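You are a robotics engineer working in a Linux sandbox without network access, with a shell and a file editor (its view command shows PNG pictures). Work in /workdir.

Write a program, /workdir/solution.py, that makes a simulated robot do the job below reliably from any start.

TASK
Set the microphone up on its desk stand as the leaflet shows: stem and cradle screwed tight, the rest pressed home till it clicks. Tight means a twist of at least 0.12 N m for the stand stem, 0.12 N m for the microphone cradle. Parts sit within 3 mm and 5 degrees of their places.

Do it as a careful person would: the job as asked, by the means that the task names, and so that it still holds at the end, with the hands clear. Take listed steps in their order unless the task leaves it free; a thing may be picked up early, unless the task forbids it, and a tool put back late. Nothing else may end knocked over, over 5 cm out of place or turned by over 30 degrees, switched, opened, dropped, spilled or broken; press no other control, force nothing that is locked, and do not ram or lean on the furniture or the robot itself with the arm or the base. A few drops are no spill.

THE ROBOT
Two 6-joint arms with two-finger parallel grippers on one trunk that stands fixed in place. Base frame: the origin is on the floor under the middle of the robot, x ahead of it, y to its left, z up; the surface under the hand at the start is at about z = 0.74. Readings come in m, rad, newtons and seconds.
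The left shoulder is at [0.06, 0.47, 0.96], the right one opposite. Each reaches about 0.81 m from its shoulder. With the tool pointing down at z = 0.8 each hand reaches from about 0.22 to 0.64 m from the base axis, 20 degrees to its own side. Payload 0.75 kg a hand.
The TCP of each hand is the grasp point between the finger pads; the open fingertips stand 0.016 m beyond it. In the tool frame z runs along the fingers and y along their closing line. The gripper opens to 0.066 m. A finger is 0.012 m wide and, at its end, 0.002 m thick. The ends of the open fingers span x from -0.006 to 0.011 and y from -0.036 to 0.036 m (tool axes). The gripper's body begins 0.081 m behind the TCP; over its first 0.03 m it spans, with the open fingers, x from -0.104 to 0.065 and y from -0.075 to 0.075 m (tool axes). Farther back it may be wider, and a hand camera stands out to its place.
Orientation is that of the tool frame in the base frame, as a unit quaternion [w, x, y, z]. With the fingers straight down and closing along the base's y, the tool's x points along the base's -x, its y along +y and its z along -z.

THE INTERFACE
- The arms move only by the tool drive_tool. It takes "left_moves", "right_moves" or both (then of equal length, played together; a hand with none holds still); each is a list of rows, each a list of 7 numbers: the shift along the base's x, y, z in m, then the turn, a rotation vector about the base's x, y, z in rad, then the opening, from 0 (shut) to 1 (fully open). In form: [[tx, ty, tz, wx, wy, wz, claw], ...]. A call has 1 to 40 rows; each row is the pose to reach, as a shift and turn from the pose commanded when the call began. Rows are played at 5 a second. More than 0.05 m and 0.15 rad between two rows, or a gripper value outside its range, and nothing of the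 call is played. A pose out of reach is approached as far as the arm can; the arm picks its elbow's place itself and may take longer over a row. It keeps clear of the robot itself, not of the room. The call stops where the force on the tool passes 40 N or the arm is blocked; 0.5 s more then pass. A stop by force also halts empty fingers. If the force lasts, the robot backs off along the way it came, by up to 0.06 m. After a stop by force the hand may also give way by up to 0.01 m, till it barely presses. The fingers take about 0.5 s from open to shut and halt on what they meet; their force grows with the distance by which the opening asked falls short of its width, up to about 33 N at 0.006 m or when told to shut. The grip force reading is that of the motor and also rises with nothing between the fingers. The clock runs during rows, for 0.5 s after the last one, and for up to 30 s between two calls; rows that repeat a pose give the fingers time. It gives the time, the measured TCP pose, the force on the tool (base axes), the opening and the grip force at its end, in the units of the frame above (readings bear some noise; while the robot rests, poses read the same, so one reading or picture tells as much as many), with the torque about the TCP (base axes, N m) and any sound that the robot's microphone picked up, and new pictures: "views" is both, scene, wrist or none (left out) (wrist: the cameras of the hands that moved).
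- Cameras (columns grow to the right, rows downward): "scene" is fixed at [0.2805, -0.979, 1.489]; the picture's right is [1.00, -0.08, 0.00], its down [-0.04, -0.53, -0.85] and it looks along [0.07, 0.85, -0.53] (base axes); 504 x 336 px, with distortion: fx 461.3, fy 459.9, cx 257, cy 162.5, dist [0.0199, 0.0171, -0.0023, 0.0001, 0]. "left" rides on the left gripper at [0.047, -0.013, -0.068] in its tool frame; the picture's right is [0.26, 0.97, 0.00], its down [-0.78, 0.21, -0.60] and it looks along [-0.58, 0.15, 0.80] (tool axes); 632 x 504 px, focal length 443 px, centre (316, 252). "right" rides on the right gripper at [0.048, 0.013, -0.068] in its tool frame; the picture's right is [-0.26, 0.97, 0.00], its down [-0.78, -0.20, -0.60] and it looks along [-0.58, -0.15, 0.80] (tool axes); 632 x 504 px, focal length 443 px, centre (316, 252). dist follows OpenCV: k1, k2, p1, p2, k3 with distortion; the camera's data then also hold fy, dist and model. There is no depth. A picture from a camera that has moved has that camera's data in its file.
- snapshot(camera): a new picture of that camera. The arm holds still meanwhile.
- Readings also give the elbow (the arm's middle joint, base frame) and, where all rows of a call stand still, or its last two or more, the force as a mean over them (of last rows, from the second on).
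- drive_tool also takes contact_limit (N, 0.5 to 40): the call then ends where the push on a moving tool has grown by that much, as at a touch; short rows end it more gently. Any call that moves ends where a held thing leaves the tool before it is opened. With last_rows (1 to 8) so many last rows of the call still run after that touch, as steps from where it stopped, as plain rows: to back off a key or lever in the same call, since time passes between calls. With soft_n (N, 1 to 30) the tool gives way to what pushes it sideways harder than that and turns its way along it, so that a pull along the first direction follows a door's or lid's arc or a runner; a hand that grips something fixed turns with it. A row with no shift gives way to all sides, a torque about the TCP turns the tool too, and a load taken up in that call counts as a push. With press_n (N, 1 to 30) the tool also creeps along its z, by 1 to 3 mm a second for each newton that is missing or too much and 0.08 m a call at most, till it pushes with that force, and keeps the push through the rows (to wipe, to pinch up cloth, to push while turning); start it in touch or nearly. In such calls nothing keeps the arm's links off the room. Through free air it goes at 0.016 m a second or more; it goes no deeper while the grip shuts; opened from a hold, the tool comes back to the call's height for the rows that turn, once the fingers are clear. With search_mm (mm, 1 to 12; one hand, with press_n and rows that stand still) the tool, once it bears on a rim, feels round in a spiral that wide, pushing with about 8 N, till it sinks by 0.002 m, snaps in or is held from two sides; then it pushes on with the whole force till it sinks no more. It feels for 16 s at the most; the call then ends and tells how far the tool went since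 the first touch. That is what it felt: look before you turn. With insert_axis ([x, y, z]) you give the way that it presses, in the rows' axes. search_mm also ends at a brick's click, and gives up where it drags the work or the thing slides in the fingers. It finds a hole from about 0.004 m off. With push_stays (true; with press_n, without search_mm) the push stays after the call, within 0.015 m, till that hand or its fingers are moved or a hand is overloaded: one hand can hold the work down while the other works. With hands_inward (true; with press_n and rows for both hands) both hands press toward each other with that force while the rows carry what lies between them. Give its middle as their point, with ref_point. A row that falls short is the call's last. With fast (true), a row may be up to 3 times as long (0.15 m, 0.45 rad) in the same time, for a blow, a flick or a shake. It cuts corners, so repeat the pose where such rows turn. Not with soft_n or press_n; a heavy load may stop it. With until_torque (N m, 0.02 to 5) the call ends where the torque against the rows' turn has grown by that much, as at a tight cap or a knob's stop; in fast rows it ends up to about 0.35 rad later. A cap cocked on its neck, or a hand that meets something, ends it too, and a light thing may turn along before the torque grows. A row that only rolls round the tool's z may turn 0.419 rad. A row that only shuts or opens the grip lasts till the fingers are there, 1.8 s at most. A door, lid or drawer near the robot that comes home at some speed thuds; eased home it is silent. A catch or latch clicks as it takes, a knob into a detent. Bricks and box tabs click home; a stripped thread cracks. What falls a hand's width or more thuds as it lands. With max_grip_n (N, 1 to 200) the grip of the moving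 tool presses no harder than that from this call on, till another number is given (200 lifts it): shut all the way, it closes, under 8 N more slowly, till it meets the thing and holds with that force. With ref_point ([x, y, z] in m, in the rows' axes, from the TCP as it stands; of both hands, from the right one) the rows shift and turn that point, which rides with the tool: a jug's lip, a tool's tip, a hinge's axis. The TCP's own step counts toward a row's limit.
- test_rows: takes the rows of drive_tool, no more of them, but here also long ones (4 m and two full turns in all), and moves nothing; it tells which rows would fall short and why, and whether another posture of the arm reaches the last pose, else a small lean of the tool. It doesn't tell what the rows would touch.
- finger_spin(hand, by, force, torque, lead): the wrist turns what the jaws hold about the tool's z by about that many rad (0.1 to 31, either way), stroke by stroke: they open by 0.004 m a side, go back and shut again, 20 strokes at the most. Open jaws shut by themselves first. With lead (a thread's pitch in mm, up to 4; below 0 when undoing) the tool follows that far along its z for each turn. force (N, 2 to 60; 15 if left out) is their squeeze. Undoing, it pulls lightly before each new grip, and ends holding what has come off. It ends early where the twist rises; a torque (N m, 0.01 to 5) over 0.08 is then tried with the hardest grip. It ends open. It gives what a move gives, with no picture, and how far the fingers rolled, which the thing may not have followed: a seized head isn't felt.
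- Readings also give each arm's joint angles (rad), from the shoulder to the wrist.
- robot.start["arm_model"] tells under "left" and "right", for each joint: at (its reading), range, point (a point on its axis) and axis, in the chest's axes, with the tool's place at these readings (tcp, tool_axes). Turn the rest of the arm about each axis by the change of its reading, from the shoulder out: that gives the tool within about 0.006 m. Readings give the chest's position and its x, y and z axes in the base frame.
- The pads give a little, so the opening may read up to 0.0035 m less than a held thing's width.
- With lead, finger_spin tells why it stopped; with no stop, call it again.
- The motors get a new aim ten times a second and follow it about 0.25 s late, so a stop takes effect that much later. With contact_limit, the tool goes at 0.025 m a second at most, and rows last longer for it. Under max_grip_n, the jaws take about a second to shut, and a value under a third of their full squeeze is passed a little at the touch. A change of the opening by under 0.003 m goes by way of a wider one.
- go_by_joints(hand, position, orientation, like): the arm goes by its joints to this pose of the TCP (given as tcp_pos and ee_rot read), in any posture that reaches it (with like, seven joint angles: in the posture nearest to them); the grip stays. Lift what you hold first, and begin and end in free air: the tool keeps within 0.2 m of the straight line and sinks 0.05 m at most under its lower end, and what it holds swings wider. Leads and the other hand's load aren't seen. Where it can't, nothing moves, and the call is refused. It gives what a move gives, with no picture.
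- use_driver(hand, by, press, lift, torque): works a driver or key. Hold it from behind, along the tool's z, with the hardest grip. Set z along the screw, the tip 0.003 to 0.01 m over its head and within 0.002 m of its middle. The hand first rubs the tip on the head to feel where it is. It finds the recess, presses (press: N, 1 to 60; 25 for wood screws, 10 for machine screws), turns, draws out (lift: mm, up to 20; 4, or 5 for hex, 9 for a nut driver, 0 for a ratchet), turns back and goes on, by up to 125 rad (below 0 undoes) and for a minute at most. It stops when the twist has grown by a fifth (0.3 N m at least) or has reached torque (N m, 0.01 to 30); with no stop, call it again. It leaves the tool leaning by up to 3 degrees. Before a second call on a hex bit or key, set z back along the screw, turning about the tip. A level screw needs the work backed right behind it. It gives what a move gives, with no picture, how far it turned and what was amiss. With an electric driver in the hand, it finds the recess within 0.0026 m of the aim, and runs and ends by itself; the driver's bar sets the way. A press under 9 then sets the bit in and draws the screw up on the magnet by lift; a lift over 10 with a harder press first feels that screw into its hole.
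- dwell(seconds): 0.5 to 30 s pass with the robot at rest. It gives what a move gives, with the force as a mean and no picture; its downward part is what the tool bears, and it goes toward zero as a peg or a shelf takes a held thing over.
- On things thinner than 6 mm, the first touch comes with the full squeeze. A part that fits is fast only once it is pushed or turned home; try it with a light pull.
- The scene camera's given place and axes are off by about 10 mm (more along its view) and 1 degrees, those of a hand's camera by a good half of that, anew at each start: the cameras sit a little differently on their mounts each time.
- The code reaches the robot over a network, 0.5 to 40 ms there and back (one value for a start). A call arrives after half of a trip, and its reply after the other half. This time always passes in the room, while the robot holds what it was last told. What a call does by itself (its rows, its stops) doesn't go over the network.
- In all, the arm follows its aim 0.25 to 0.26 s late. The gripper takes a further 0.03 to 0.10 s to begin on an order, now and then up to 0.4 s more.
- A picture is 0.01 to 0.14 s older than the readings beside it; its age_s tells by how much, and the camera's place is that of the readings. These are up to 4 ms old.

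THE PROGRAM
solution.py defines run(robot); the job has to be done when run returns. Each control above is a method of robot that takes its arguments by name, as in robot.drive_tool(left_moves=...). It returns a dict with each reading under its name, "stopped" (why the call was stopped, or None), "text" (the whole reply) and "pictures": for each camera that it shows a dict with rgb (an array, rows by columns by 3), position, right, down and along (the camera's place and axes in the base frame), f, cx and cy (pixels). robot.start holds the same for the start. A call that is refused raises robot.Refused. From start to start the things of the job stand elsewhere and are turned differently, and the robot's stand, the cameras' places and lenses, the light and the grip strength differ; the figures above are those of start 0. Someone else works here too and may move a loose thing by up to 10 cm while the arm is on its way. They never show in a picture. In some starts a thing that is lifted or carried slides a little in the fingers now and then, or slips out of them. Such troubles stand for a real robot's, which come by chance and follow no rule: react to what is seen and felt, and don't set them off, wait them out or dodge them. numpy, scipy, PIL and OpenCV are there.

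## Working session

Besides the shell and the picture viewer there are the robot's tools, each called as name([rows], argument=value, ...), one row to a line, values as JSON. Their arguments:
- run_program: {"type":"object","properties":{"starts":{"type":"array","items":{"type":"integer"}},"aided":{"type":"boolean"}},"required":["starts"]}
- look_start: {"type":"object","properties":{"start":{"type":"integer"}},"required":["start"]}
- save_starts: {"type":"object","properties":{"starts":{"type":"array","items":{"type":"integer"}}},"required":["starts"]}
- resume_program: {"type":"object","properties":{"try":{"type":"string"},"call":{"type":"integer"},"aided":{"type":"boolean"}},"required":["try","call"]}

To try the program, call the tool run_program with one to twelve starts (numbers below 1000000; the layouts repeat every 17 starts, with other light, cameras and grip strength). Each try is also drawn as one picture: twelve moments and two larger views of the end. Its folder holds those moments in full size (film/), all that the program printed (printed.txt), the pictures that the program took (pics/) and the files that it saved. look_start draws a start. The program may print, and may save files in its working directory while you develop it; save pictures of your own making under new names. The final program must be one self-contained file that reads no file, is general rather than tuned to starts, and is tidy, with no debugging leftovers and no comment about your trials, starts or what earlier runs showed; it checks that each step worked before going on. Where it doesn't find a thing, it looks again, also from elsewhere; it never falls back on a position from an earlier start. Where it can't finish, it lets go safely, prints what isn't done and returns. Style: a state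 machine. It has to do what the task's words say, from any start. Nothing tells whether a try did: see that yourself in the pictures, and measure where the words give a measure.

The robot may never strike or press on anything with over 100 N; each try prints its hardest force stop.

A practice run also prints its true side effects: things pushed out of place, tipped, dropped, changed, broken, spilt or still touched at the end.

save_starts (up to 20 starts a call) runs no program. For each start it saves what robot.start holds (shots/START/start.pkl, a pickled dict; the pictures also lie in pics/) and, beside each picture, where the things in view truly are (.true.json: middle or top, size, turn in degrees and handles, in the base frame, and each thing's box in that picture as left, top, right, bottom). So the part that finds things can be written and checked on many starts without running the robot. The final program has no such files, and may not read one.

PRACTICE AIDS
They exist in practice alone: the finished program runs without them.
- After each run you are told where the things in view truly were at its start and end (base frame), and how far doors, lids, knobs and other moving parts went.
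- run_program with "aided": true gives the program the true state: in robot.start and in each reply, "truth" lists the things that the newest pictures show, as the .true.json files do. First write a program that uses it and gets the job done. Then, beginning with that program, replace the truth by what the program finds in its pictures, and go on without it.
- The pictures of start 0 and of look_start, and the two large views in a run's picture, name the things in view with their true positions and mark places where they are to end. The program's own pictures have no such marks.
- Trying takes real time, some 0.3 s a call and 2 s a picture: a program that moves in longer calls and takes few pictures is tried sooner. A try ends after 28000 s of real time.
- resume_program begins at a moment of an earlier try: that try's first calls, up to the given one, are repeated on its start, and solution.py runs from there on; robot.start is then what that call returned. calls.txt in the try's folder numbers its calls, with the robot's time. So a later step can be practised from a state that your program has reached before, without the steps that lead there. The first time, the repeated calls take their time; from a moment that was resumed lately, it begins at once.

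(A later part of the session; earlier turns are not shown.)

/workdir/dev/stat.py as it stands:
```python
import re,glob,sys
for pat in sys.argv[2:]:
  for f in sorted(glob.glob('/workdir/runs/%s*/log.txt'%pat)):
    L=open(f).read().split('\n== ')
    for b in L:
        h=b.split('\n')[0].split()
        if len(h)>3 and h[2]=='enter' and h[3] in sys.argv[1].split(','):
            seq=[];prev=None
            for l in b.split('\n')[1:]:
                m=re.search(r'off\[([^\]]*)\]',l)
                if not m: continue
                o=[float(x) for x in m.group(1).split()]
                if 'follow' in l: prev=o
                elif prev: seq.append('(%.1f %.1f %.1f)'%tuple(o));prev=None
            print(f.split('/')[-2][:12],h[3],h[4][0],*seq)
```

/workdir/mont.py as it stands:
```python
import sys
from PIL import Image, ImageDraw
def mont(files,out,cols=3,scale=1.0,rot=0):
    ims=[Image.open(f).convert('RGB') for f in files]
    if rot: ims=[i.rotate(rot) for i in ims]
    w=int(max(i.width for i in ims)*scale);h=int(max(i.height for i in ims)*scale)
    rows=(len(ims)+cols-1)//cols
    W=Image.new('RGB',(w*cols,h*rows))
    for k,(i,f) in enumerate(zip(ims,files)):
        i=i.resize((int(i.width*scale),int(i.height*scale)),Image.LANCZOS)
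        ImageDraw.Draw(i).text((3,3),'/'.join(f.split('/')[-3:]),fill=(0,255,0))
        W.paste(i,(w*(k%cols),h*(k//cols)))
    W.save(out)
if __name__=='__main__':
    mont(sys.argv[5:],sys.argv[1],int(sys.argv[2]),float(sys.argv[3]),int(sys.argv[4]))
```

run_program(starts=[65,66,68,69,70,71,77,72])

```text
start 65: the program ran to its end; ended at 871 s after 514 calls; force stops 0; side effects: none; picture: runs/048_start65/film.png
truly, at the start (base frame, m): stand stem middle [0.571, 0.233, 0.78], turned -68.0 degrees; microphone cradle middle [0.364, -0.009, 0.763], turned -68.0 degrees; microphone body middle [0.558, -0.108, 0.799], turned 34.0 degrees; mesh grille middle [0.59, 0.077, 0.766], turned -131.0 degrees; pop shield middle [0.426, 0.204, 0.869], turned -43.0 degrees; shield holder middle [0.426, 0.204, 0.752], turned -43.0 degrees; new valve middle [0.5, 0.37, 0.791], turned -90.0 degrees; stand base middle [0.49, 0.072, 0.758], turned -90.0 degrees; thumb nut middle [0.506, 0.477, 0.892], turned -90.0 degrees; valve holder middle [0.5, 0.37, 0.751], turned -90.0 degrees; cassette album middle [0.485, -0.285, 0.774], turned -22.0 degrees; brown mailer left inner wall middle [0.315, -0.323, 0.741], turned to 0.0 degrees (shut 90.0, open 0.0); preamp gain knob middle [0.463, 0.481, 0.764], turned to -140.0 degrees (shut -140.0, open 140.0); milky valve middle [0.506, 0.519, 0.828], turned -90.0 degrees; valve guard middle [0.506, 0.545, 0.859], turned -90.0 degrees; brown mailer left wall top middle [0.315, -0.363, 0.741], turned to 0.0 degrees (shut 90.0, open 0.0)
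truly, at the end (base frame, m): stand stem middle [0.485, 0.086, 0.801], turned -92.0 degrees; microphone cradle middle [0.485, 0.086, 0.854], turned -52.0 degrees; microphone body middle [0.485, 0.086, 0.91], turned 114.0 degrees; mesh grille middle [0.485, 0.086, 0.962], turned -76.0 degrees; pop shield middle [0.485, 0.026, 0.882], turned -89.0 degrees; thumb nut middle [0.506, 0.477, 0.892], turned -90.0 degrees; valve guard middle [0.506, 0.545, 0.859], turned -90.0 degrees; brown mailer front wall middle [0.221, -0.53, 0.741], turned to -0.0 degrees (shut 90.0, open 0.0); brown mailer left front ear middle [0.222, -0.42, 0.741], turned to -0.0 degrees (shut 90.0, open 0.0); brown mailer middle [0.315, -0.53, 0.741], turned -90.0 degrees; brown mailer left outer wall middle [0.315, -0.404, 0.741], turned to -0.0 degrees (shut 90.0, open 0.0); brown mailer left wall top middle [0.315, -0.363, 0.741], turned to 0.0 degrees (shut 90.0, open 0.0); brown mailer back wall middle [0.409, -0.53, 0.741], turned to -0.0 degrees (shut 90.0, open 0.0); brown mailer left back ear middle [0.408, -0.42, 0.741], turned to 0.0 degrees (shut 90.0, open 0.0); brown mailer right front ear middle [0.222, -0.64, 0.741], turned to -0.0 degrees (shut 90.0, open 0.0); brown mailer left inner wall middle [0.315, -0.323, 0.741], turned to 0.0 degrees (shut 90.0, open 0.0)
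truly, parts that move: brown mailer left inner wall turns from 90 (shut) to 0 (open) degrees: 0 at the start, 0 to 0 on the way, 0 at the end; preamp gain knob turns from -140 (shut) to 140 (open) degrees: -140 at the start, -140 to -140 on the way, -140 at the end; brown mailer left wall top turns from 90 (shut) to 0 (open) degrees: 0 at the start, 0 to 0 on the way, 0 at the end; brown mailer left lid wing turns from 90 (shut) to 0 (open) degrees: 0 at the start, 0 to 0 on the way, 0 at the end; brown mailer left back ear turns from 90 (shut) to 0 (open) degrees: 0 at the start, 0 to 0 on the way, 0 at the end; brown mailer lid turns from 90 (shut) to 0 (open) degrees: -0 at the start, -0 to -0 on the way, -0 at the end; brown mailer back wall turns from 90 (shut) to 0 (open) degrees: -0 at the start, -0 to -0 on the way, -0 at the end; brown mailer left outer wall turns from 90 (shut) to 0 (open) degrees: -0 at the start, -0 to -0 on the way, -0 at the end
Trouble: the stem is not in its place
The microphone is set up.
514 calls, cpu 106, 494 MB ['done', 'done', 'done', 'done', 'done']

start 66: the program ran to its end; ended at 849 s after 447 calls; force stops 0; side effects: none; picture: runs/048_start66/film.png
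truly, at the start (base frame, m): stand stem middle [0.411, 0.193, 0.78], turned -175.0 degrees; microphone cradle middle [0.62, -0.135, 0.763], turned 4.0 degrees; microphone body middle [0.353, -0.167, 0.799], turned 84.0 degrees; mesh grille middle [0.351, 0.084, 0.766], turned 113.0 degrees; pop shield middle [0.51, 0.17, 0.869], turned -35.0 degrees; stand base middle [0.49, -0.028, 0.758], turned -90.0 degrees; new valve middle [0.5, 0.27, 0.791], turned -90.0 degrees; shield holder middle [0.51, 0.17, 0.752], turned -35.0 degrees; thumb nut middle [0.506, 0.377, 0.892], turned -90.0 degrees; valve holder middle [0.5, 0.27, 0.751], turned -90.0 degrees
truly, at the end (base frame, m): stand stem middle [0.456, -0.055, 0.801], turned 125.0 degrees; microphone cradle middle [0.456, -0.055, 0.854], turned 30.0 degrees; microphone body middle [0.456, -0.055, 0.91], turned 39.0 degrees; mesh grille middle [0.456, -0.055, 0.962], turned 73.0 degrees; pop shield middle [0.456, -0.115, 0.882], turned -91.0 degrees; thumb nut middle [0.506, 0.513, 0.892], turned -90.0 degrees; valve guard middle [0.506, 0.445, 0.859], turned -90.0 degrees; thumb nut middle [0.506, 0.377, 0.892], turned -90.0 degrees; valve middle [0.506, 0.471, 0.828], turned -90.0 degrees; brown mailer left wall top middle [0.315, -0.463, 0.741], turned to 0.0 degrees (shut 90.0, open 0.0); brown mailer left outer wall middle [0.315, -0.504, 0.741], turned to -0.0 degrees (shut 90.0, open 0.0); brown mailer left inner wall middle [0.315, -0.423, 0.741], turned to 0.0 degrees (shut 90.0, open 0.0); milky valve middle [0.506, 0.419, 0.828], turned -90.0 degrees; brown mailer left back ear middle [0.408, -0.52, 0.741], turned to 0.0 degrees (shut 90.0, open 0.0); preamp gain knob middle [0.463, 0.381, 0.764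], turned to -140.0 degrees (shut -140.0, open 140.0); cassette album middle [0.485, -0.385, 0.774], turned -22.0 degrees
truly, parts that move: brown mailer left lid wing turns from 90 (shut) to 0 (open) degrees: 0 at the start, 0 to 0 on the way, 0 at the end; brown mailer left inner wall turns from 90 (shut) to 0 (open) degrees: 0 at the start, 0 to 0 on the way, 0 at the end; brown mailer lid turns from 90 (shut) to 0 (open) degrees: -0 at the start, -0 to -0 on the way, -0 at the end; brown mailer tuck flap turns from 90 (shut) to 0 (open) degrees: -0 at the start, -0 to -0 on the way, -0 at the end; preamp gain knob turns from -140 (shut) to 140 (open) degrees: -140 at the start, -140 to -140 on the way, -140 at the end; brown mailer left back ear turns from 90 (shut) to 0 (open) degrees: 0 at the start, 0 to 0 on the way, 0 at the end; brown mailer left wall top turns from 90 (shut) to 0 (open) degrees: 0 at the start, 0 to 0 on the way, 0 at the end; brown mailer left outer wall turns from 90 (shut) to 0 (open) degrees: -0 at the start, -0 to -0 on the way, -0 at the end
The microphone is set up.
447 calls, cpu 111, 501 MB ['done', 'done', 'done', 'done', 'done']

start 68: the program ran to its end; ended at 799 s after 431 calls; force stops 0; side effects: none; picture: runs/048_start68/film.png
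truly, at the start (base frame, m): stand stem middle [0.481, 0.239, 0.78], turned -10.0 degrees; microphone cradle middle [0.312, -0.148, 0.763], turned 145.0 degrees; microphone body middle [0.344, -0.064, 0.799], turned 163.0 degrees; mesh grille middle [0.54, 0.062, 0.766], turned -33.0 degrees; pop shield middle [0.413, 0.164, 0.869], turned -58.0 degrees; shield holder middle [0.413, 0.164, 0.752], turned -58.0 degrees; new valve middle [0.45, 0.32, 0.791], turned -90.0 degrees; stand base middle [0.44, 0.022, 0.758], turned -90.0 degrees; thumb nut middle [0.456, 0.427, 0.892], turned -90.0 degrees; valve holder middle [0.45, 0.32, 0.751], turned -90.0 degrees; preamp gain knob middle [0.413, 0.431, 0.764], turned to -140.0 degrees (shut -140.0, open 140.0); milky valve middle [0.456, 0.469, 0.828], turned -90.0 degrees; valve guard middle [0.456, 0.495, 0.859], turned -90.0 degrees; cassette album middle [0.435, -0.335, 0.774], turned -22.0 degrees
truly, at the end (base frame, m): stand stem middle [0.435, 0.035, 0.801], turned 115.0 degrees; microphone cradle middle [0.435, 0.035, 0.854], turned -175.0 degrees; microphone body middle [0.435, 0.035, 0.91], turned 158.0 degrees; mesh grille middle [0.435, 0.035, 0.962], turned 21.0 degrees; pop shield middle [0.434, -0.025, 0.882], turned -91.0 degrees; thumb nut middle [0.456, 0.427, 0.892], turned -90.0 degrees; thumb nut middle [0.456, 0.563, 0.892], turned -90.0 degrees; valve guard middle [0.456, 0.495, 0.859], turned -90.0 degrees; milky valve middle [0.456, 0.469, 0.828], turned -90.0 degrees; brown mailer left outer wall middle [0.265, -0.454, 0.741], turned to -0.0 degrees (shut 90.0, open 0.0); brown mailer left wall top middle [0.265, -0.413, 0.741], turned to 0.0 degrees (shut 90.0, open 0.0); preamp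 gain knob middle [0.413, 0.431, 0.764], turned to -140.0 degrees (shut -140.0, open 140.0); brown mailer left back ear middle [0.358, -0.47, 0.741], turned to 0.0 degrees (shut 90.0, open 0.0); brown mailer left inner wall middle [0.265, -0.373, 0.741], turned to 0.0 degrees (shut 90.0, open 0.0); brown mailer back wall middle [0.359, -0.58, 0.741], turned to -0.0 degrees (shut 90.0, open 0.0); new valve middle [0.45, 0.32, 0.791], turned -90.0 degrees
truly, parts that move: preamp gain knob turns from -140 (shut) to 140 (open) degrees: -140 at the start, -140 to -140 on the way, -140 at the end; brown mailer left lid wing turns from 90 (shut) to 0 (open) degrees: 0 at the start, 0 to 0 on the way, 0 at the end; brown mailer left back ear turns from 90 (shut) to 0 (open) degrees: 0 at the start, 0 to 0 on the way, 0 at the end; brown mailer lid turns from 90 (shut) to 0 (open) degrees: -0 at the start, -0 to -0 on the way, -0 at the end; brown mailer left outer wall turns from 90 (shut) to 0 (open) degrees: -0 at the start, -0 to -0 on the way, -0 at the end; brown mailer left wall top turns from 90 (shut) to 0 (open) degrees: 0 at the start, 0 to 0 on the way, 0 at the end; brown mailer left inner wall turns from 90 (shut) to 0 (open) degrees: 0 at the start, 0 to 0 on the way, 0 at the end; brown mailer left front ear turns from 90 (shut) to 0 (open) degrees: -0 at the start, -0 to -0 on the way, -0 at the end
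The microphone is set up.
431 calls, cpu 109, 500 MB ['done', 'done', 'done', 'done', 'done']

start 69: the program ran to its end; ended at 755 s after 417 calls; force stops 0; side effects: none; picture: runs/048_start69/film.png
truly, at the start (base frame, m): stand stem middle [0.409, 0.164, 0.78], turned 84.0 degrees; microphone cradle middle [0.286, 0.028, 0.763], turned 50.0 degrees; microphone body middle [0.293, -0.108, 0.799], turned 72.0 degrees; mesh grille middle [0.528, 0.168, 0.766], turned 5.0 degrees; pop shield middle [0.578, 0.093, 0.869], turned -68.0 degrees; thumb nut middle [0.456, 0.427, 0.892], turned -90.0 degrees; new valve middle [0.45, 0.32, 0.791], turned -90.0 degrees; stand base middle [0.44, 0.022, 0.758], turned -90.0 degrees; valve holder middle [0.45, 0.32, 0.751], turned -90.0 degrees; valve guard middle [0.456, 0.495, 0.859], turned -90.0 degrees; milky valve middle [0.456, 0.469, 0.828], turned -90.0 degrees; cassette album middle [0.435, -0.335, 0.774], turned -22.0 degrees; preamp gain knob middle [0.413, 0.431, 0.764], turned to -140.0 degrees (shut -140.0, open 140.0)
truly, at the end (base frame, m): stand stem middle [0.44, 0.032, 0.801], turned 83.0 degrees; microphone cradle middle [0.44, 0.032, 0.854], turned 66.0 degrees; microphone body middle [0.44, 0.032, 0.91], turned 106.0 degrees; mesh grille middle [0.44, 0.032, 0.962], turned -51.0 degrees; pop shield middle [0.439, -0.028, 0.882], turned -91.0 degrees; thumb nut middle [0.456, 0.427, 0.892], turned -90.0 degrees; thumb nut middle [0.456, 0.563, 0.892], turned -90.0 degrees; valve guard middle [0.456, 0.495, 0.859], turned -90.0 degrees; milky valve middle [0.456, 0.469, 0.828], turned -90.0 degrees; valve middle [0.456, 0.521, 0.828], turned -90.0 degrees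; brown mailer left outer wall middle [0.265, -0.454, 0.741], turned to -0.0 degrees (shut 90.0, open 0.0); brown mailer left wall top middle [0.265, -0.413, 0.741], turned to 0.0 degrees (shut 90.0, open 0.0); preamp gain knob middle [0.413, 0.431, 0.764], turned to -140.0 degrees (shut -140.0, open 140.0); brown mailer left back ear middle [0.358, -0.47, 0.741], turned to 0.0 degrees (shut 90.0, open 0.0); brown mailer left inner wall middle [0.265, -0.373, 0.741], turned to 0.0 degrees (shut 90.0, open 0.0); brown mailer back wall middle [0.359, -0.58, 0.741], turned to -0.0 degrees (shut 90.0, open 0.0)
truly, parts that move: preamp gain knob turns from -140 (shut) to 140 (open) degrees: -140 at the start, -140 to -140 on the way, -140 at the end; brown mailer left lid wing turns from 90 (shut) to 0 (open) degrees: 0 at the start, 0 to 0 on the way, 0 at the end; brown mailer left back ear turns from 90 (shut) to 0 (open) degrees: 0 at the start, 0 to 0 on the way, 0 at the end; brown mailer lid turns from 90 (shut) to 0 (open) degrees: -0 at the start, -0 to -0 on the way, -0 at the end; brown mailer left inner wall turns from 90 (shut) to 0 (open) degrees: 0 at the start, 0 to 0 on the way, 0 at the end; brown mailer back wall turns from 90 (shut) to 0 (open) degrees: -0 at the start, -0 to -0 on the way, -0 at the end; brown mailer left outer wall turns from 90 (shut) to 0 (open) degrees: -0 at the start, -0 to -0 on the way, -0 at the end; brown mailer left wall top turns from 90 (shut) to 0 (open) degrees: 0 at the start, 0 to 0 on the way, 0 at the end
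The microphone is set up.
417 calls, cpu 106, 501 MB ['done', 'done', 'done', 'done', 'done']

start 70: the program ran to its end; ended at 774 s after 410 calls; force stops 0; side effects: none; picture: runs/048_start70/film.png
truly, at the start (base frame, m): stand stem middle [0.596, 0.161, 0.78], turned 35.0 degrees; microphone cradle middle [0.308, 0.058, 0.763], turned 142.0 degrees; microphone body middle [0.382, 0.07, 0.799], turned 178.0 degrees; mesh grille middle [0.361, -0.081, 0.766], turned -131.0 degrees; pop shield middle [0.439, 0.202, 0.869], turned -48.0 degrees; cassette album middle [0.485, -0.285, 0.774], turned -22.0 degrees; stand base middle [0.49, 0.072, 0.758], turned -90.0 degrees; brown mailer left inner wall middle [0.315, -0.323, 0.741], turned to 0.0 degrees (shut 90.0, open 0.0); shield holder middle [0.439, 0.202, 0.752], turned -48.0 degrees; brown mailer left outer wall middle [0.315, -0.404, 0.741], turned to -0.0 degrees (shut 90.0, open 0.0); thumb nut middle [0.506, 0.477, 0.892], turned -90.0 degrees; new valve middle [0.5, 0.37, 0.791], turned -90.0 degrees; brown mailer left back ear middle [0.408, -0.42, 0.741], turned to 0.0 degrees (shut 90.0, open 0.0); brown mailer left front ear middle [0.223, -0.42, 0.741], turned to -0.0 degrees (shut 90.0, open 0.0)
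truly, at the end (base frame, m): stand stem middle [0.484, 0.086, 0.801], turned 59.0 degrees; microphone cradle middle [0.484, 0.086, 0.854], turned 151.0 degrees; microphone body middle [0.484, 0.086, 0.91], turned -168.0 degrees; mesh grille middle [0.484, 0.086, 0.962], turned -132.0 degrees; pop shield middle [0.483, 0.026, 0.882], turned -91.0 degrees; thumb nut middle [0.506, 0.477, 0.892], turned -90.0 degrees; valve guard middle [0.506, 0.545, 0.859], turned -90.0 degrees; thumb nut middle [0.506, 0.613, 0.892], turned -90.0 degrees; milky valve middle [0.506, 0.519, 0.828], turned -90.0 degrees; brown mailer front wall middle [0.222, -0.53, 0.741], turned to -0.0 degrees (shut 90.0, open 0.0); brown mailer left front ear middle [0.223, -0.42, 0.741], turned to -0.0 degrees (shut 90.0, open 0.0); brown mailer middle [0.315, -0.53, 0.741], turned -90.0 degrees; brown mailer left outer wall middle [0.315, -0.404, 0.741], turned to -0.0 degrees (shut 90.0, open 0.0); valve middle [0.506, 0.571, 0.828], turned -90.0 degrees; brown mailer left wall top middle [0.315, -0.363, 0.741], turned to 0.0 degrees (shut 90.0, open 0.0); preamp gain knob middle [0.463, 0.481, 0.764], turned to -140.0 degrees (shut -140.0, open 140.0)
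truly, parts that move: brown mailer left inner wall turns from 90 (shut) to 0 (open) degrees: 0 at the start, 0 to 0 on the way, 0 at the end; brown mailer left outer wall turns from 90 (shut) to 0 (open) degrees: -0 at the start, -0 to -0 on the way, -0 at the end; brown mailer left back ear turns from 90 (shut) to 0 (open) degrees: 0 at the start, 0 to 0 on the way, 0 at the end; brown mailer left front ear turns from 90 (shut) to 0 (open) degrees: -0 at the start, -0 to -0 on the way, -0 at the end; preamp gain knob turns from -140 (shut) to 140 (open) degrees: -140 at the start, -140 to -140 on the way, -140 at the end; brown mailer left lid wing turns from 90 (shut) to 0 (open) degrees: 0 at the start, 0 to 0 on the way, 0 at the end; brown mailer lid turns from 90 (shut) to 0 (open) degrees: -0 at the start, -0 to -0 on the way, -0 at the end; brown mailer back wall turns from 90 (shut) to 0 (open) degrees: -0 at the start, -0 to -0 on the way, -0 at the end
The microphone is set up.
410 calls, cpu 106, 500 MB ['done', 'done', 'done', 'done', 'done']

start 71: the program ran to its end; ended at 827 s after 484 calls; force stops 0; side effects: none; picture: runs/048_start71/film.png
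truly, at the start (base frame, m): stand stem middle [0.464, -0.267, 0.78], turned -80.0 degrees; microphone cradle middle [0.386, -0.007, 0.763], turned 41.0 degrees; microphone body middle [0.394, -0.177, 0.799], turned 175.0 degrees; mesh grille middle [0.548, 0.103, 0.766], turned -54.0 degrees; pop shield middle [0.598, 0.024, 0.869], turned -68.0 degrees; new valve middle [0.5, 0.22, 0.791], turned -90.0 degrees; thumb nut middle [0.506, 0.327, 0.892], turned -90.0 degrees; valve holder middle [0.5, 0.22, 0.751], turned -90.0 degrees; stand base middle [0.49, -0.078, 0.758], turned -90.0 degrees; valve guard middle [0.506, 0.395, 0.859], turned -90.0 degrees; preamp gain knob middle [0.463, 0.331, 0.764], turned to -140.0 degrees (shut -140.0, open 140.0); shield holder middle [0.598, 0.024, 0.752], turned -68.0 degrees; cassette album middle [0.485, -0.435, 0.774], turned -22.0 degrees; brown mailer left inner wall middle [0.315, -0.473, 0.741], turned to 0.0 degrees (shut 90.0, open 0.0); brown mailer left wall top middle [0.315, -0.513, 0.741], turned to 0.0 degrees (shut 90.0, open 0.0)
truly, at the end (base frame, m): stand stem middle [0.484, -0.073, 0.801], turned -29.0 degrees; microphone cradle middle [0.484, -0.073, 0.854], turned 33.0 degrees; microphone body middle [0.484, -0.073, 0.91], turned 136.0 degrees; mesh grille middle [0.484, -0.073, 0.962], turned -83.0 degrees; pop shield middle [0.485, -0.133, 0.882], turned -89.0 degrees; brown mailer left inner wall middle [0.315, -0.473, 0.741], turned to 0.0 degrees (shut 90.0, open 0.0); brown mailer left wall top middle [0.315, -0.513, 0.741], turned to 0.0 degrees (shut 90.0, open 0.0); brown mailer left outer wall middle [0.315, -0.554, 0.741], turned to -0.0 degrees (shut 90.0, open 0.0); brown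 mailer left front ear middle [0.222, -0.57, 0.741], turned to -0.0 degrees (shut 90.0, open 0.0); cassette album middle [0.485, -0.435, 0.774], turned -22.0 degrees; brown mailer left back ear middle [0.408, -0.57, 0.741], turned to 0.0 degrees (shut 90.0, open 0.0); brown mailer front wall middle [0.221, -0.68, 0.741], turned to -0.0 degrees (shut 90.0, open 0.0); brown mailer middle [0.315, -0.68, 0.741], turned -90.0 degrees; valve preamp middle [0.53, 0.395, 0.817], turned -90.0 degrees; brown mailer back wall middle [0.409, -0.68, 0.741], turned to -0.0 degrees (shut 90.0, open 0.0)
truly, parts that move: preamp gain knob turns from -140 (shut) to 140 (open) degrees: -140 at the start, -140 to -140 on the way, -140 at the end; brown mailer left inner wall turns from 90 (shut) to 0 (open) degrees: 0 at the start, 0 to 0 on the way, 0 at the end; brown mailer left wall top turns from 90 (shut) to 0 (open) degrees: 0 at the start, 0 to 0 on the way, 0 at the end; brown mailer left back ear turns from 90 (shut) to 0 (open) degrees: 0 at the start, 0 to 0 on the way, 0 at the end; brown mailer left outer wall turns from 90 (shut) to 0 (open) degrees: -0 at the start, -0 to -0 on the way, -0 at the end; brown mailer left lid wing turns from 90 (shut) to 0 (open) degrees: 0 at the start, 0 to 0 on the way, 0 at the end; brown mailer left front ear turns from 90 (shut) to 0 (open) degrees: -0 at the start, -0 to -0 on the way, -0 at the end; brown mailer back wall turns from 90 (shut) to 0 (open) degrees: -0 at the start, -0 to -0 on the way, -0 at the end
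The microphone is set up.
484 calls, cpu 112, 493 MB ['done', 'done', 'done', 'done', 'done']

start 77: the program ran to its end; ended at 796 s after 435 calls; force stops 0; side effects: none; picture: runs/048_start77/film.png
truly, at the start (base frame, m): stand stem middle [0.37, 0.029, 0.78], turned -51.0 degrees; microphone cradle middle [0.335, -0.163, 0.763], turned 38.0 degrees; microphone body middle [0.589, -0.225, 0.799], turned -130.0 degrees; mesh grille middle [0.636, -0.145, 0.766], turned -166.0 degrees; pop shield middle [0.524, -0.005, 0.869], turned -27.0 degrees; thumb nut middle [0.506, 0.277, 0.892], turned -90.0 degrees; new valve middle [0.5, 0.17, 0.791], turned -90.0 degrees; valve holder middle [0.5, 0.17, 0.751], turned -90.0 degrees; valve guard middle [0.506, 0.345, 0.859], turned -90.0 degrees; milky valve middle [0.506, 0.319, 0.828], turned -90.0 degrees; shield holder middle [0.524, -0.005, 0.752], turned -27.0 degrees; preamp gain knob middle [0.463, 0.281, 0.764], turned to -140.0 degrees (shut -140.0, open 140.0); cassette album middle [0.485, -0.485, 0.774], turned -22.0 degrees; stand base middle [0.49, -0.128, 0.758], turned -90.0 degrees; brown mailer left inner wall middle [0.315, -0.523, 0.741], turned to 0.0 degrees (shut 90.0, open 0.0); valve preamp middle [0.53, 0.345, 0.817], turned -90.0 degrees
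truly, at the end (base frame, m): stand stem middle [0.491, -0.119, 0.801], turned -71.0 degrees; microphone cradle middle [0.491, -0.119, 0.854], turned 33.0 degrees; microphone body middle [0.491, -0.119, 0.91], turned -141.0 degrees; mesh grille middle [0.491, -0.119, 0.962], turned -167.0 degrees; pop shield middle [0.49, -0.179, 0.882], turned -91.0 degrees; valve guard middle [0.506, 0.345, 0.859], turned -90.0 degrees; brown mailer left inner wall middle [0.315, -0.523, 0.741], turned to 0.0 degrees (shut 90.0, open 0.0); brown mailer left wall top middle [0.315, -0.563, 0.741], turned to 0.0 degrees (shut 90.0, open 0.0); thumb nut middle [0.506, 0.277, 0.892], turned -90.0 degrees; brown mailer left outer wall middle [0.315, -0.604, 0.741], turned to -0.0 degrees (shut 90.0, open 0.0); brown mailer left front ear middle [0.222, -0.62, 0.741], turned to -0.0 degrees (shut 90.0, open 0.0); cassette album middle [0.485, -0.485, 0.774], turned -22.0 degrees; milky valve middle [0.506, 0.319, 0.828], turned -90.0 degrees; brown mailer left back ear middle [0.408, -0.62, 0.741], turned to 0.0 degrees (shut 90.0, open 0.0); brown mailer front wall middle [0.221, -0.73, 0.741], turned to -0.0 degrees (shut 90.0, open 0.0)
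truly, parts that move: preamp gain knob turns from -140 (shut) to 140 (open) degrees: -140 at the start, -140 to -140 on the way, -140 at the end; brown mailer left inner wall turns from 90 (shut) to 0 (open) degrees: 0 at the start, 0 to 0 on the way, 0 at the end; brown mailer left wall top turns from 90 (shut) to 0 (open) degrees: 0 at the start, 0 to 0 on the way, 0 at the end; brown mailer left outer wall turns from 90 (shut) to 0 (open) degrees: -0 at the start, -0 to -0 on the way, -0 at the end; brown mailer left back ear turns from 90 (shut) to 0 (open) degrees: 0 at the start, 0 to 0 on the way, 0 at the end; brown mailer left lid wing turns from 90 (shut) to 0 (open) degrees: 0 at the start, 0 to 0 on the way, 0 at the end; brown mailer left front ear turns from 90 (shut) to 0 (open) degrees: -0 at the start, -0 to -0 on the way, -0 at the end; brown mailer back wall turns from 90 (shut) to 0 (open) degrees: -0 at the start, -0 to -0 on the way, -0 at the end
The microphone is set up.
435 calls, cpu 109, 497 MB ['done', 'done', 'done', 'done', 'done']

start 72: the program ran to its end; ended at 794 s after 454 calls; force stops 0; side effects: none; picture: runs/048_start72/film.png
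truly, at the start (base frame, m): stand stem middle [0.406, -0.258, 0.78], turned -138.0 degrees; microphone cradle middle [0.308, -0.127, 0.763], turned 148.0 degrees; microphone body middle [0.538, -0.263, 0.799], turned -134.0 degrees; mesh grille middle [0.396, -0.02, 0.766], turned 164.0 degrees; pop shield middle [0.504, 0.045, 0.869], turned -33.0 degrees; thumb nut middle [0.456, 0.277, 0.892], turned -90.0 degrees; new valve middle [0.45, 0.17, 0.791], turned -90.0 degrees; stand base middle [0.44, -0.128, 0.758], turned -90.0 degrees; valve holder middle [0.45, 0.17, 0.751], turned -90.0 degrees; shield holder middle [0.504, 0.045, 0.752], turned -33.0 degrees; valve guard middle [0.456, 0.345, 0.859], turned -90.0 degrees; milky valve middle [0.456, 0.319, 0.828], turned -90.0 degrees; preamp gain knob middle [0.413, 0.281, 0.764], turned to -140.0 degrees (shut -140.0, open 140.0)
truly, at the end (base frame, m): stand stem middle [0.438, -0.121, 0.801], turned -128.0 degrees; microphone cradle middle [0.438, -0.121, 0.854], turned 138.0 degrees; microphone body middle [0.438, -0.121, 0.91], turned -89.0 degrees; mesh grille middle [0.438, -0.121, 0.962], turned -170.0 degrees; pop shield middle [0.438, -0.181, 0.882], turned -90.0 degrees; valve guard middle [0.456, 0.345, 0.859], turned -90.0 degrees; thumb nut middle [0.456, 0.277, 0.892], turned -90.0 degrees; brown mailer left inner wall middle [0.265, -0.523, 0.741], turned to 0.0 degrees (shut 90.0, open 0.0); milky valve middle [0.456, 0.319, 0.828], turned -90.0 degrees; brown mailer left wall top middle [0.265, -0.563, 0.741], turned to 0.0 degrees (shut 90.0, open 0.0); cassette album middle [0.435, -0.485, 0.774], turned -22.0 degrees; brown mailer left outer wall middle [0.265, -0.604, 0.741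], turned to -0.0 degrees (shut 90.0, open 0.0); brown mailer left front ear middle [0.172, -0.62, 0.741], turned to -0.0 degrees (shut 90.0, open 0.0); brown mailer left back ear middle [0.358, -0.62, 0.741], turned to 0.0 degrees (shut 90.0, open 0.0); preamp gain knob middle [0.413, 0.281, 0.764], turned to -140.0 degrees (shut -140.0, open 140.0); valve preamp middle [0.48, 0.345, 0.817], turned -90.0 degrees
truly, parts that move: preamp gain knob turns from -140 (shut) to 140 (open) degrees: -140 at the start, -140 to -140 on the way, -140 at the end; brown mailer left inner wall turns from 90 (shut) to 0 (open) degrees: 0 at the start, 0 to 0 on the way, 0 at the end; brown mailer left back ear turns from 90 (shut) to 0 (open) degrees: 0 at the start, 0 to 0 on the way, 0 at the end; brown mailer left lid wing turns from 90 (shut) to 0 (open) degrees: 0 at the start, 0 to 0 on the way, 0 at the end; brown mailer left outer wall turns from 90 (shut) to 0 (open) degrees: -0 at the start, -0 to -0 on the way, -0 at the end; brown mailer left wall top turns from 90 (shut) to 0 (open) degrees: 0 at the start, 0 to 0 on the way, 0 at the end; brown mailer left front ear turns from 90 (shut) to 0 (open) degrees: -0 at the start, -0 to -0 on the way, -0 at the end
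The microphone is set up.
454 calls, cpu 110, 502 MB ['done', 'done', 'done', 'done', 'done']
```

```bash
cd /workdir; export OMP_NUM_THREADS=1 OPENBLAS_NUM_THREADS=1; python dev/stat.py parts 048; python dev/tw.py 048; awk '/== .* pick cradle/{exit} {print}' runs/048_start65/log.txt | grep -v shows | cut -c1-190 | tail -110
```

```text
048_start65 st st1 sh   0 yaw  0.0   0.2 F11.1 n10 span0.21 max0.37 | st st4 sh   0 yaw  0.0   0.2 F 0.0 n 3 span0.01 max0.36 | cr st1 sh   2 yaw  0.0  -0.2 F12.0 n 9 span0.14 max0.49
048_start66 st st1 sh   3 yaw  0.2   0.4 F12.3 n16 span0.39 max0.28 | cr st1 sh   2 yaw  0.0  -0.4 F10.7 n12 span0.30 max0.56
048_start68 st st1 sh   2 yaw  0.5  -0.1 F10.7 n19 span0.60 max0.36 | cr st1 sh   2 yaw  0.0  -0.5 F11.8 n12 span0.32 max0.41
048_start69 st st1 sh   1 yaw  0.4  -0.7 F12.8 n11 span0.26 max0.42 | cr st1 sh   3 yaw -0.5   0.0 F12.4 n11 span0.21 max0.41
048_start70 st st1 sh   3 yaw  0.2  -0.3 F10.4 n22 span0.69 max0.46 | cr st1 sh   2 yaw  0.0   0.0 F13.2 n13 span0.30 max0.38
048_start71 st st2 sh   3 yaw  1.4  -1.0 F 9.9 n11 span0.25 max0.37 | cr st1 sh   3 yaw  0.4   0.0 F14.0 n12 span0.27 max0.53
048_start72 st st1 sh   1 yaw  0.0  -0.3 F12.3 n18 span0.49 max0.31 | cr st1 sh   1 yaw  0.0  -0.5 F15.6 n10 span0.19 max0.56
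048_start77 st st1 sh   0 yaw  0.1  -0.4 F14.2 n10 span0.22 max0.37 | cr st1 sh   1 yaw -0.4   0.0 F14.7 n12 span0.72 max0.47
  v24 c53 l stem q0.46/158 d[-0.2 -0.1  0.1][-0.2  0.1  0. ] base q0.71/81 d[-0.1  0.1 -0. ][0. 0. 0.] off[-0.  -0.4  5.9] l0.1
== 53 t121 start_thread stem left
     follow F4 Fz 6.8 off[-0.7 -0.   5.6]
== 57 t128 screw stem left
  v25 c60 l stem q0.48/184 d[-0.6 -0.9 -0. ][0.1 0.  0. ]
     roll 0.05 q6 -1.45 tw 0.050 Fz 0.9
  v26 c64 l stem q0.38/125 d[-0.1  0.1 -0.1][ 0.1 -0.1  0. ] base None off[-0.1 -1.3  5.4] l0.2
     grip w0.0272
     roll 2.90 q6 1.45 tw -0.002 Fz 10.1
  v27 c72 l stem q0.40/125 d[-0.1 -0.2 -0.6][0. 0. 0.] base None off[-0.1 -1.5  4.8] l0.2
     grip w0.0269
     roll 2.90 q6 1.45 tw 0.017 Fz 11.7
  v28 c82 l stem q0.41/121 d[-0.8  0.1 -0.8][-0.1  0.   0. ] base None off[-0.8 -2.   4. ] l0.1
     grip w0.0272
     roll 2.90 q6 1.44 tw 0.044 Fz 12.3
  v29 c90 l stem q0.41/127 d[-0.4 -0.1 -0.5][0.1 0.  0. ] base None off[-1.1 -2.4  3.5] l0.1
     grip w0.0272
     roll 2.90 q6 1.44 tw 0.018 Fz 13.4
  v30 c99 l stem q0.40/122 d[-0.1 -0.  -0.5][0. 0. 0.] base None off[-1.1 -2.5  2.9] l0.1
     grip w0.0269
     roll 2.90 q6 1.45 tw 0.048 Fz 9.8
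  v31 c107 l stem q0.37/123 d[-0.   0.1 -1.2][0. 0. 0.] base None off[-1.2 -2.4  1.8] l0.1
     grip w0.0272
     roll 2.90 q6 1.45 tw 0.013 Fz 10.3
  v32 c116 l stem q0.41/126 d[-0.2  0.2 -0.3][ 0.  -0.1  0. ] base None off[-1.5 -2.3  1.5] l0.1
     grip w0.0269
     roll 2.90 q6 1.44 tw 0.039 Fz 10.3
  v33 c124 l stem q0.38/125 d[-0.1 -0.2 -0.5][0.  0.1 0. ] base None off[-1.3 -2.6  1. ] l0.1
     grip w0.0272
     roll 2.90 q6 1.44 tw 0.053 Fz 10.9
  v34 c132 l stem q0.40/126 d[-0.3 -0.2 -0.7][0. 0. 0.] base None off[-1.4 -2.9  0.2] l0.1
     grip w0.0272
  ! 136 stopped in row 16 (left hand): the torque grew by the amount asked; the commanded pose is now the measured one None
     roll 2.90 q6 0.06 tw -0.237 Fz 0.6
     roll 0.05 q6 0.07 tw 0.157 Fz 6.5
     roll 0.05 q6 0.11 tw 0.200 Fz 5.5
     roll 0.03 q6 0.13 tw 0.219 Fz 5.7
     roll 0.03 q6 0.15 tw 0.230 Fz 10.8
     roll 0.03 q6 0.19 tw 0.197 Fz 7.7
     roll 0.03 q6 0.21 tw 0.222 Fz 7.0
     roll 0.03 q6 0.24 tw 0.253 Fz 4.0
     roll 0.03 q6 0.25 tw 0.303 Fz 5.1
     roll 0.03 q6 0.27 tw 0.371 Fz 7.2
== 150 t292 check stem left
  v35 c155 l base q0.67/193 d[-1.7 -2.2 -0.2][0.  0.  0.2]
  v35 c155 l stem q0.51/188 d[1.9 0.8 1.9][-0.1  0.   0. ]
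  TROUBLE the stem is not in its place
== 155 t302 recover stem left
== 159 t309 screw stem left
  v37 c164 l stem q0.47/185 d[-0.1 -0.3 -1.8][0.1 0.  0. ]
     roll 0.05 q6 -1.45 tw 0.022 Fz 1.2
  v38 c168 l stem q0.41/127 d[-0.5  0.1 -0.9][0. 0. 0.] base None off[-0.6 -1.7 -0.1] l0.1
     grip w0.0272
     roll 0.05 q6 -1.44 tw 0.295 Fz 10.6
     roll 0.03 q6 -1.40 tw 0.231 Fz 13.4
     roll 0.03 q6 -1.37 tw 0.191 Fz 11.2
     roll 0.03 q6 -1.35 tw 0.281 Fz 10.1
     roll 0.03 q6 -1.31 tw 0.122 Fz 12.6
     roll 0.05 q6 -1.27 tw 0.132 Fz 7.2
     roll 0.05 q6 -1.21 tw 0.115 Fz 7.9
     roll 0.05 q6 -1.15 tw 0.012 Fz 9.0
     roll 0.05 q6 -1.10 tw -0.062 Fz 6.2
  v39 c186 l stem q0.43/128 d[-0.   0.   0.2][0. 0. 0.] base None off[-0.7 -1.7  0. ] l0.1
     grip w0.0272
  ! 190 stopped in row 3 (left hand): the torque grew by the amount asked; the commanded pose is now the measured one None
     roll 2.90 q6 -1.42 tw -0.155 Fz 0.0
     roll 0.05 q6 -1.43 tw 0.331 Fz 5.8
     roll 0.03 q6 -1.41 tw 0.318 Fz 5.3
     roll 0.03 q6 -1.37 tw 0.251 Fz 4.6
     roll 0.03 q6 -1.34 tw 0.249 Fz 5.0
     roll 0.03 q6 -1.31 tw 0.207 Fz 2.8
     roll 0.03 q6 -1.29 tw 0.174 Fz 5.2
     roll 0.05 q6 -1.22 tw 0.069 Fz 6.6
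     roll 0.05 q6 -1.18 tw 0.036 Fz 6.0
     roll 0.05 q6 -1.12 tw -0.002 Fz 3.9
  v40 c204 l stem q0.42/130 d[-0.3  0.1  0.2][0. 0. 0.] base None off[-1.1 -1.8  0.2] l0.1
     grip w0.0272
  ! 211 stopped in row 2 (left hand): the torque grew by the amount asked; the commanded pose is now the measured one None
     roll 2.90 q6 -1.43 tw -0.165 Fz 0.5
     roll 0.05 q6 -1.44 tw 0.349 Fz 7.3
     roll 0.03 q6 -1.41 tw 0.335 Fz 7.2
     roll 0.03 q6 -1.39 tw 0.337 Fz 5.1
     roll 0.03 q6 -1.36 tw 0.266 Fz 4.3
     roll 0.03 q6 -1.33 tw 0.219 Fz 7.7
     roll 0.03 q6 -1.30 tw 0.229 Fz 5.6
     roll 0.03 q6 -1.28 tw 0.223 Fz 3.8
     roll 0.03 q6 -1.25 tw 0.178 Fz 4.7
     roll 0.05 q6 -1.19 tw 0.157 Fz 4.8
     roll 0.05 q6 -1.14 tw 0.073 Fz 3.3
     roll 0.05 q6 -1.08 tw 0.047 Fz 5.9
     roll 0.05 q6 -1.03 tw 0.083 Fz 5.6
  v41 c228 l stem q0.45/143 d[-0.8 -0.1  0. ][0. 0. 0.] base None off[-1.6 -2.4  0.3] l0.1
     grip w0.0272
  ! 239 stopped in row 3 (left hand): the torque grew by the amount asked; the commanded pose is now the measured one None
     roll 2.90 q6 -1.41 tw -0.240 Fz -2.9
     roll 0.05 q6 -1.42 tw 0.224 Fz 6.3
     roll 0.03 q6 -1.39 tw 0.197 Fz 3.8
     roll 0.03 q6 -1.35 tw 0.187 Fz 7.0
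     roll 0.05 q6 -1.30 tw 0.119 Fz 5.0
     roll 0.05 q6 -1.24 tw 0.109 Fz 7.4
     roll 0.05 q6 -1.18 tw -0.070 Fz 6.8
  v42 c250 l stem q0.40/127 d[-1.8 -0.2 -0.3][0. 0. 0.] base None off[-3.  -3.7 -0.1] l0.1
     grip w0.0272
  ! 258 stopped in row 7 (left hand): the torque grew by the amount asked; the commanded pose is now the measured one None
     roll 2.90 q6 -1.00 tw -0.159 Fz -0.2
     roll 0.05 q6 -1.00 tw 0.291 Fz 9.9
     roll 0.03 q6 -0.99 tw 0.361 Fz 8.8
== 265 t434 check stem left
  v43 c270 l base q0.67/189 d[-2.  -2.9  0.1][ 0.1 -0.1  0.2]
  v43 c270 l stem q0.52/189 d[3.5 0.5 2.4][0. 0. 0.]
```

```bash
cd /workdir && cat dev/c2.py | head -30; cat dev/stat.py | head -40; grep -h -A2 '== .* check' runs/04[5-8]_*/log.txt | grep -E 'v[0-9]+ c[0-9]+ [lr] (stem|cradle|body|grille|shield)' | awk '{n=$4; s=$0; sub(/.*d\[/,"",s); sub(/\].*/,"",s); split(s,a," "); print n, a[3]}' | sort | awk '{v[$1]=v[$1]" "$2} END{for(k in v) print k, v[k]}'; python mont.py /tmp/m.png 2 1 0 runs/048_start65/ov/035.jpg runs/048_start65/ov/043.jpg
```

```text
# raw pictures with the recorded fits: c2.py cols scale y0 y1 x0 x1 run:view ...
exec(open('/workdir/dev/cases.py').read())
ims=[];y0,y1,x0,x1=map(int,sys.argv[3:7]);sc=2
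for a in sys.argv[7:]:
    run,k=a.split(':');run='/workdir/runs/'+run;V,d,C=run_data(run);cs=[c for c in C if c['k']==int(k)]
    w,v=world_of(run,cs[-1]);im=cv2.resize((255*(v.rgb[...,::-1]/255.)**.55).astype(np.uint8),None,fx=sc,fy=sc,interpolation=cv2.INTER_CUBIC)
    for c,col in zip(cs,((0,255,0),(0,0,255))):
        for u in v.project(apply(c['seen'],w.edges(v,c['name'],c['seen'])[0])):
            if (abs(u)<2000).all(): cv2.circle(im,tuple(((u+.5)*sc).astype(int).tolist()),1,col,-1)
    im=np.ascontiguousarray(im[::-1,::-1][y0*sc:y1*sc,x0*sc:x1*sc]);cv2.putText(im,a,(5,20),0,.7,(0,255,0),2);ims.append(im)
tile(ims,int(sys.argv[1]),'/tmp/a.jpg',float(sys.argv[2]))
import re,glob,sys
for pat in sys.argv[2:]:
  for f in sorted(glob.glob('/workdir/runs/%s*/log.txt'%pat)):
    L=open(f).read().split('\n== ')
    for b in L:
        h=b.split('\n')[0].split()
        if len(h)>3 and h[2]=='enter' and h[3] in sys.argv[1].split(','):
            seq=[];prev=None
            for l in b.split('\n')[1:]:
                m=re.search(r'off\[([^\]]*)\]',l)
                if not m: continue
                o=[float(x) for x in m.group(1).split()]
                if 'follow' in l: prev=o
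                elif prev: seq.append('(%.1f %.1f %.1f)'%tuple(o));prev=None
            print(f.split('/')[-2][:12],h[3],h[4][0],*seq)
cradle  -0. -0.1 -0.1 -0.3 -0.3 -0.4 -0.4 -0.5 -0.5 -0.5 -0.5 -0.6 -0.6 -0.6 -0.6 -0.7 -0.7 -0.7 -0.7 -0.7 -0.8 -0.8 -1.7 0.1
body  -0. -0.2 -0.2 -0.3 -0.3 -0.3 -0.3 -0.3 -0.3 -0.4 -0.4 -0.4 -0.4 -0.4 -0.4 -0.5 -0.5 -0.5 -0.5 -0.6 -0.6 -0.6 -0.6 -0.6
grille  -0. -0. -0.1 -0.1 -0.1 -0.1 -0.1 -0.2 -0.2 -0.2 -0.3 -0.3 -0.3 -0.4 -0.4 -0.4 -0.4 -0.4 -0.4 -0.4 -0.5 -0.5 -0.7 0.5
shield  -0. -0.1 -0.1 -0.1 -0.2 -0.3 0. 0. 0. 0. 0. 0.1 0.1 0.1 0.1 0.1 0.1 0.2 0.2 0.3 0.3 0.3 0.3
stem  -0. -0.5 -0.6 -0.6 -0.7 -0.7 -0.8 -0.8 -0.9 -0.9 -1. -1.4 -1.4 -1.5 -1.6 0.1 0.2 0.3 0.3 0.5 0.8 0.8 0.9 1.9 2.4
```

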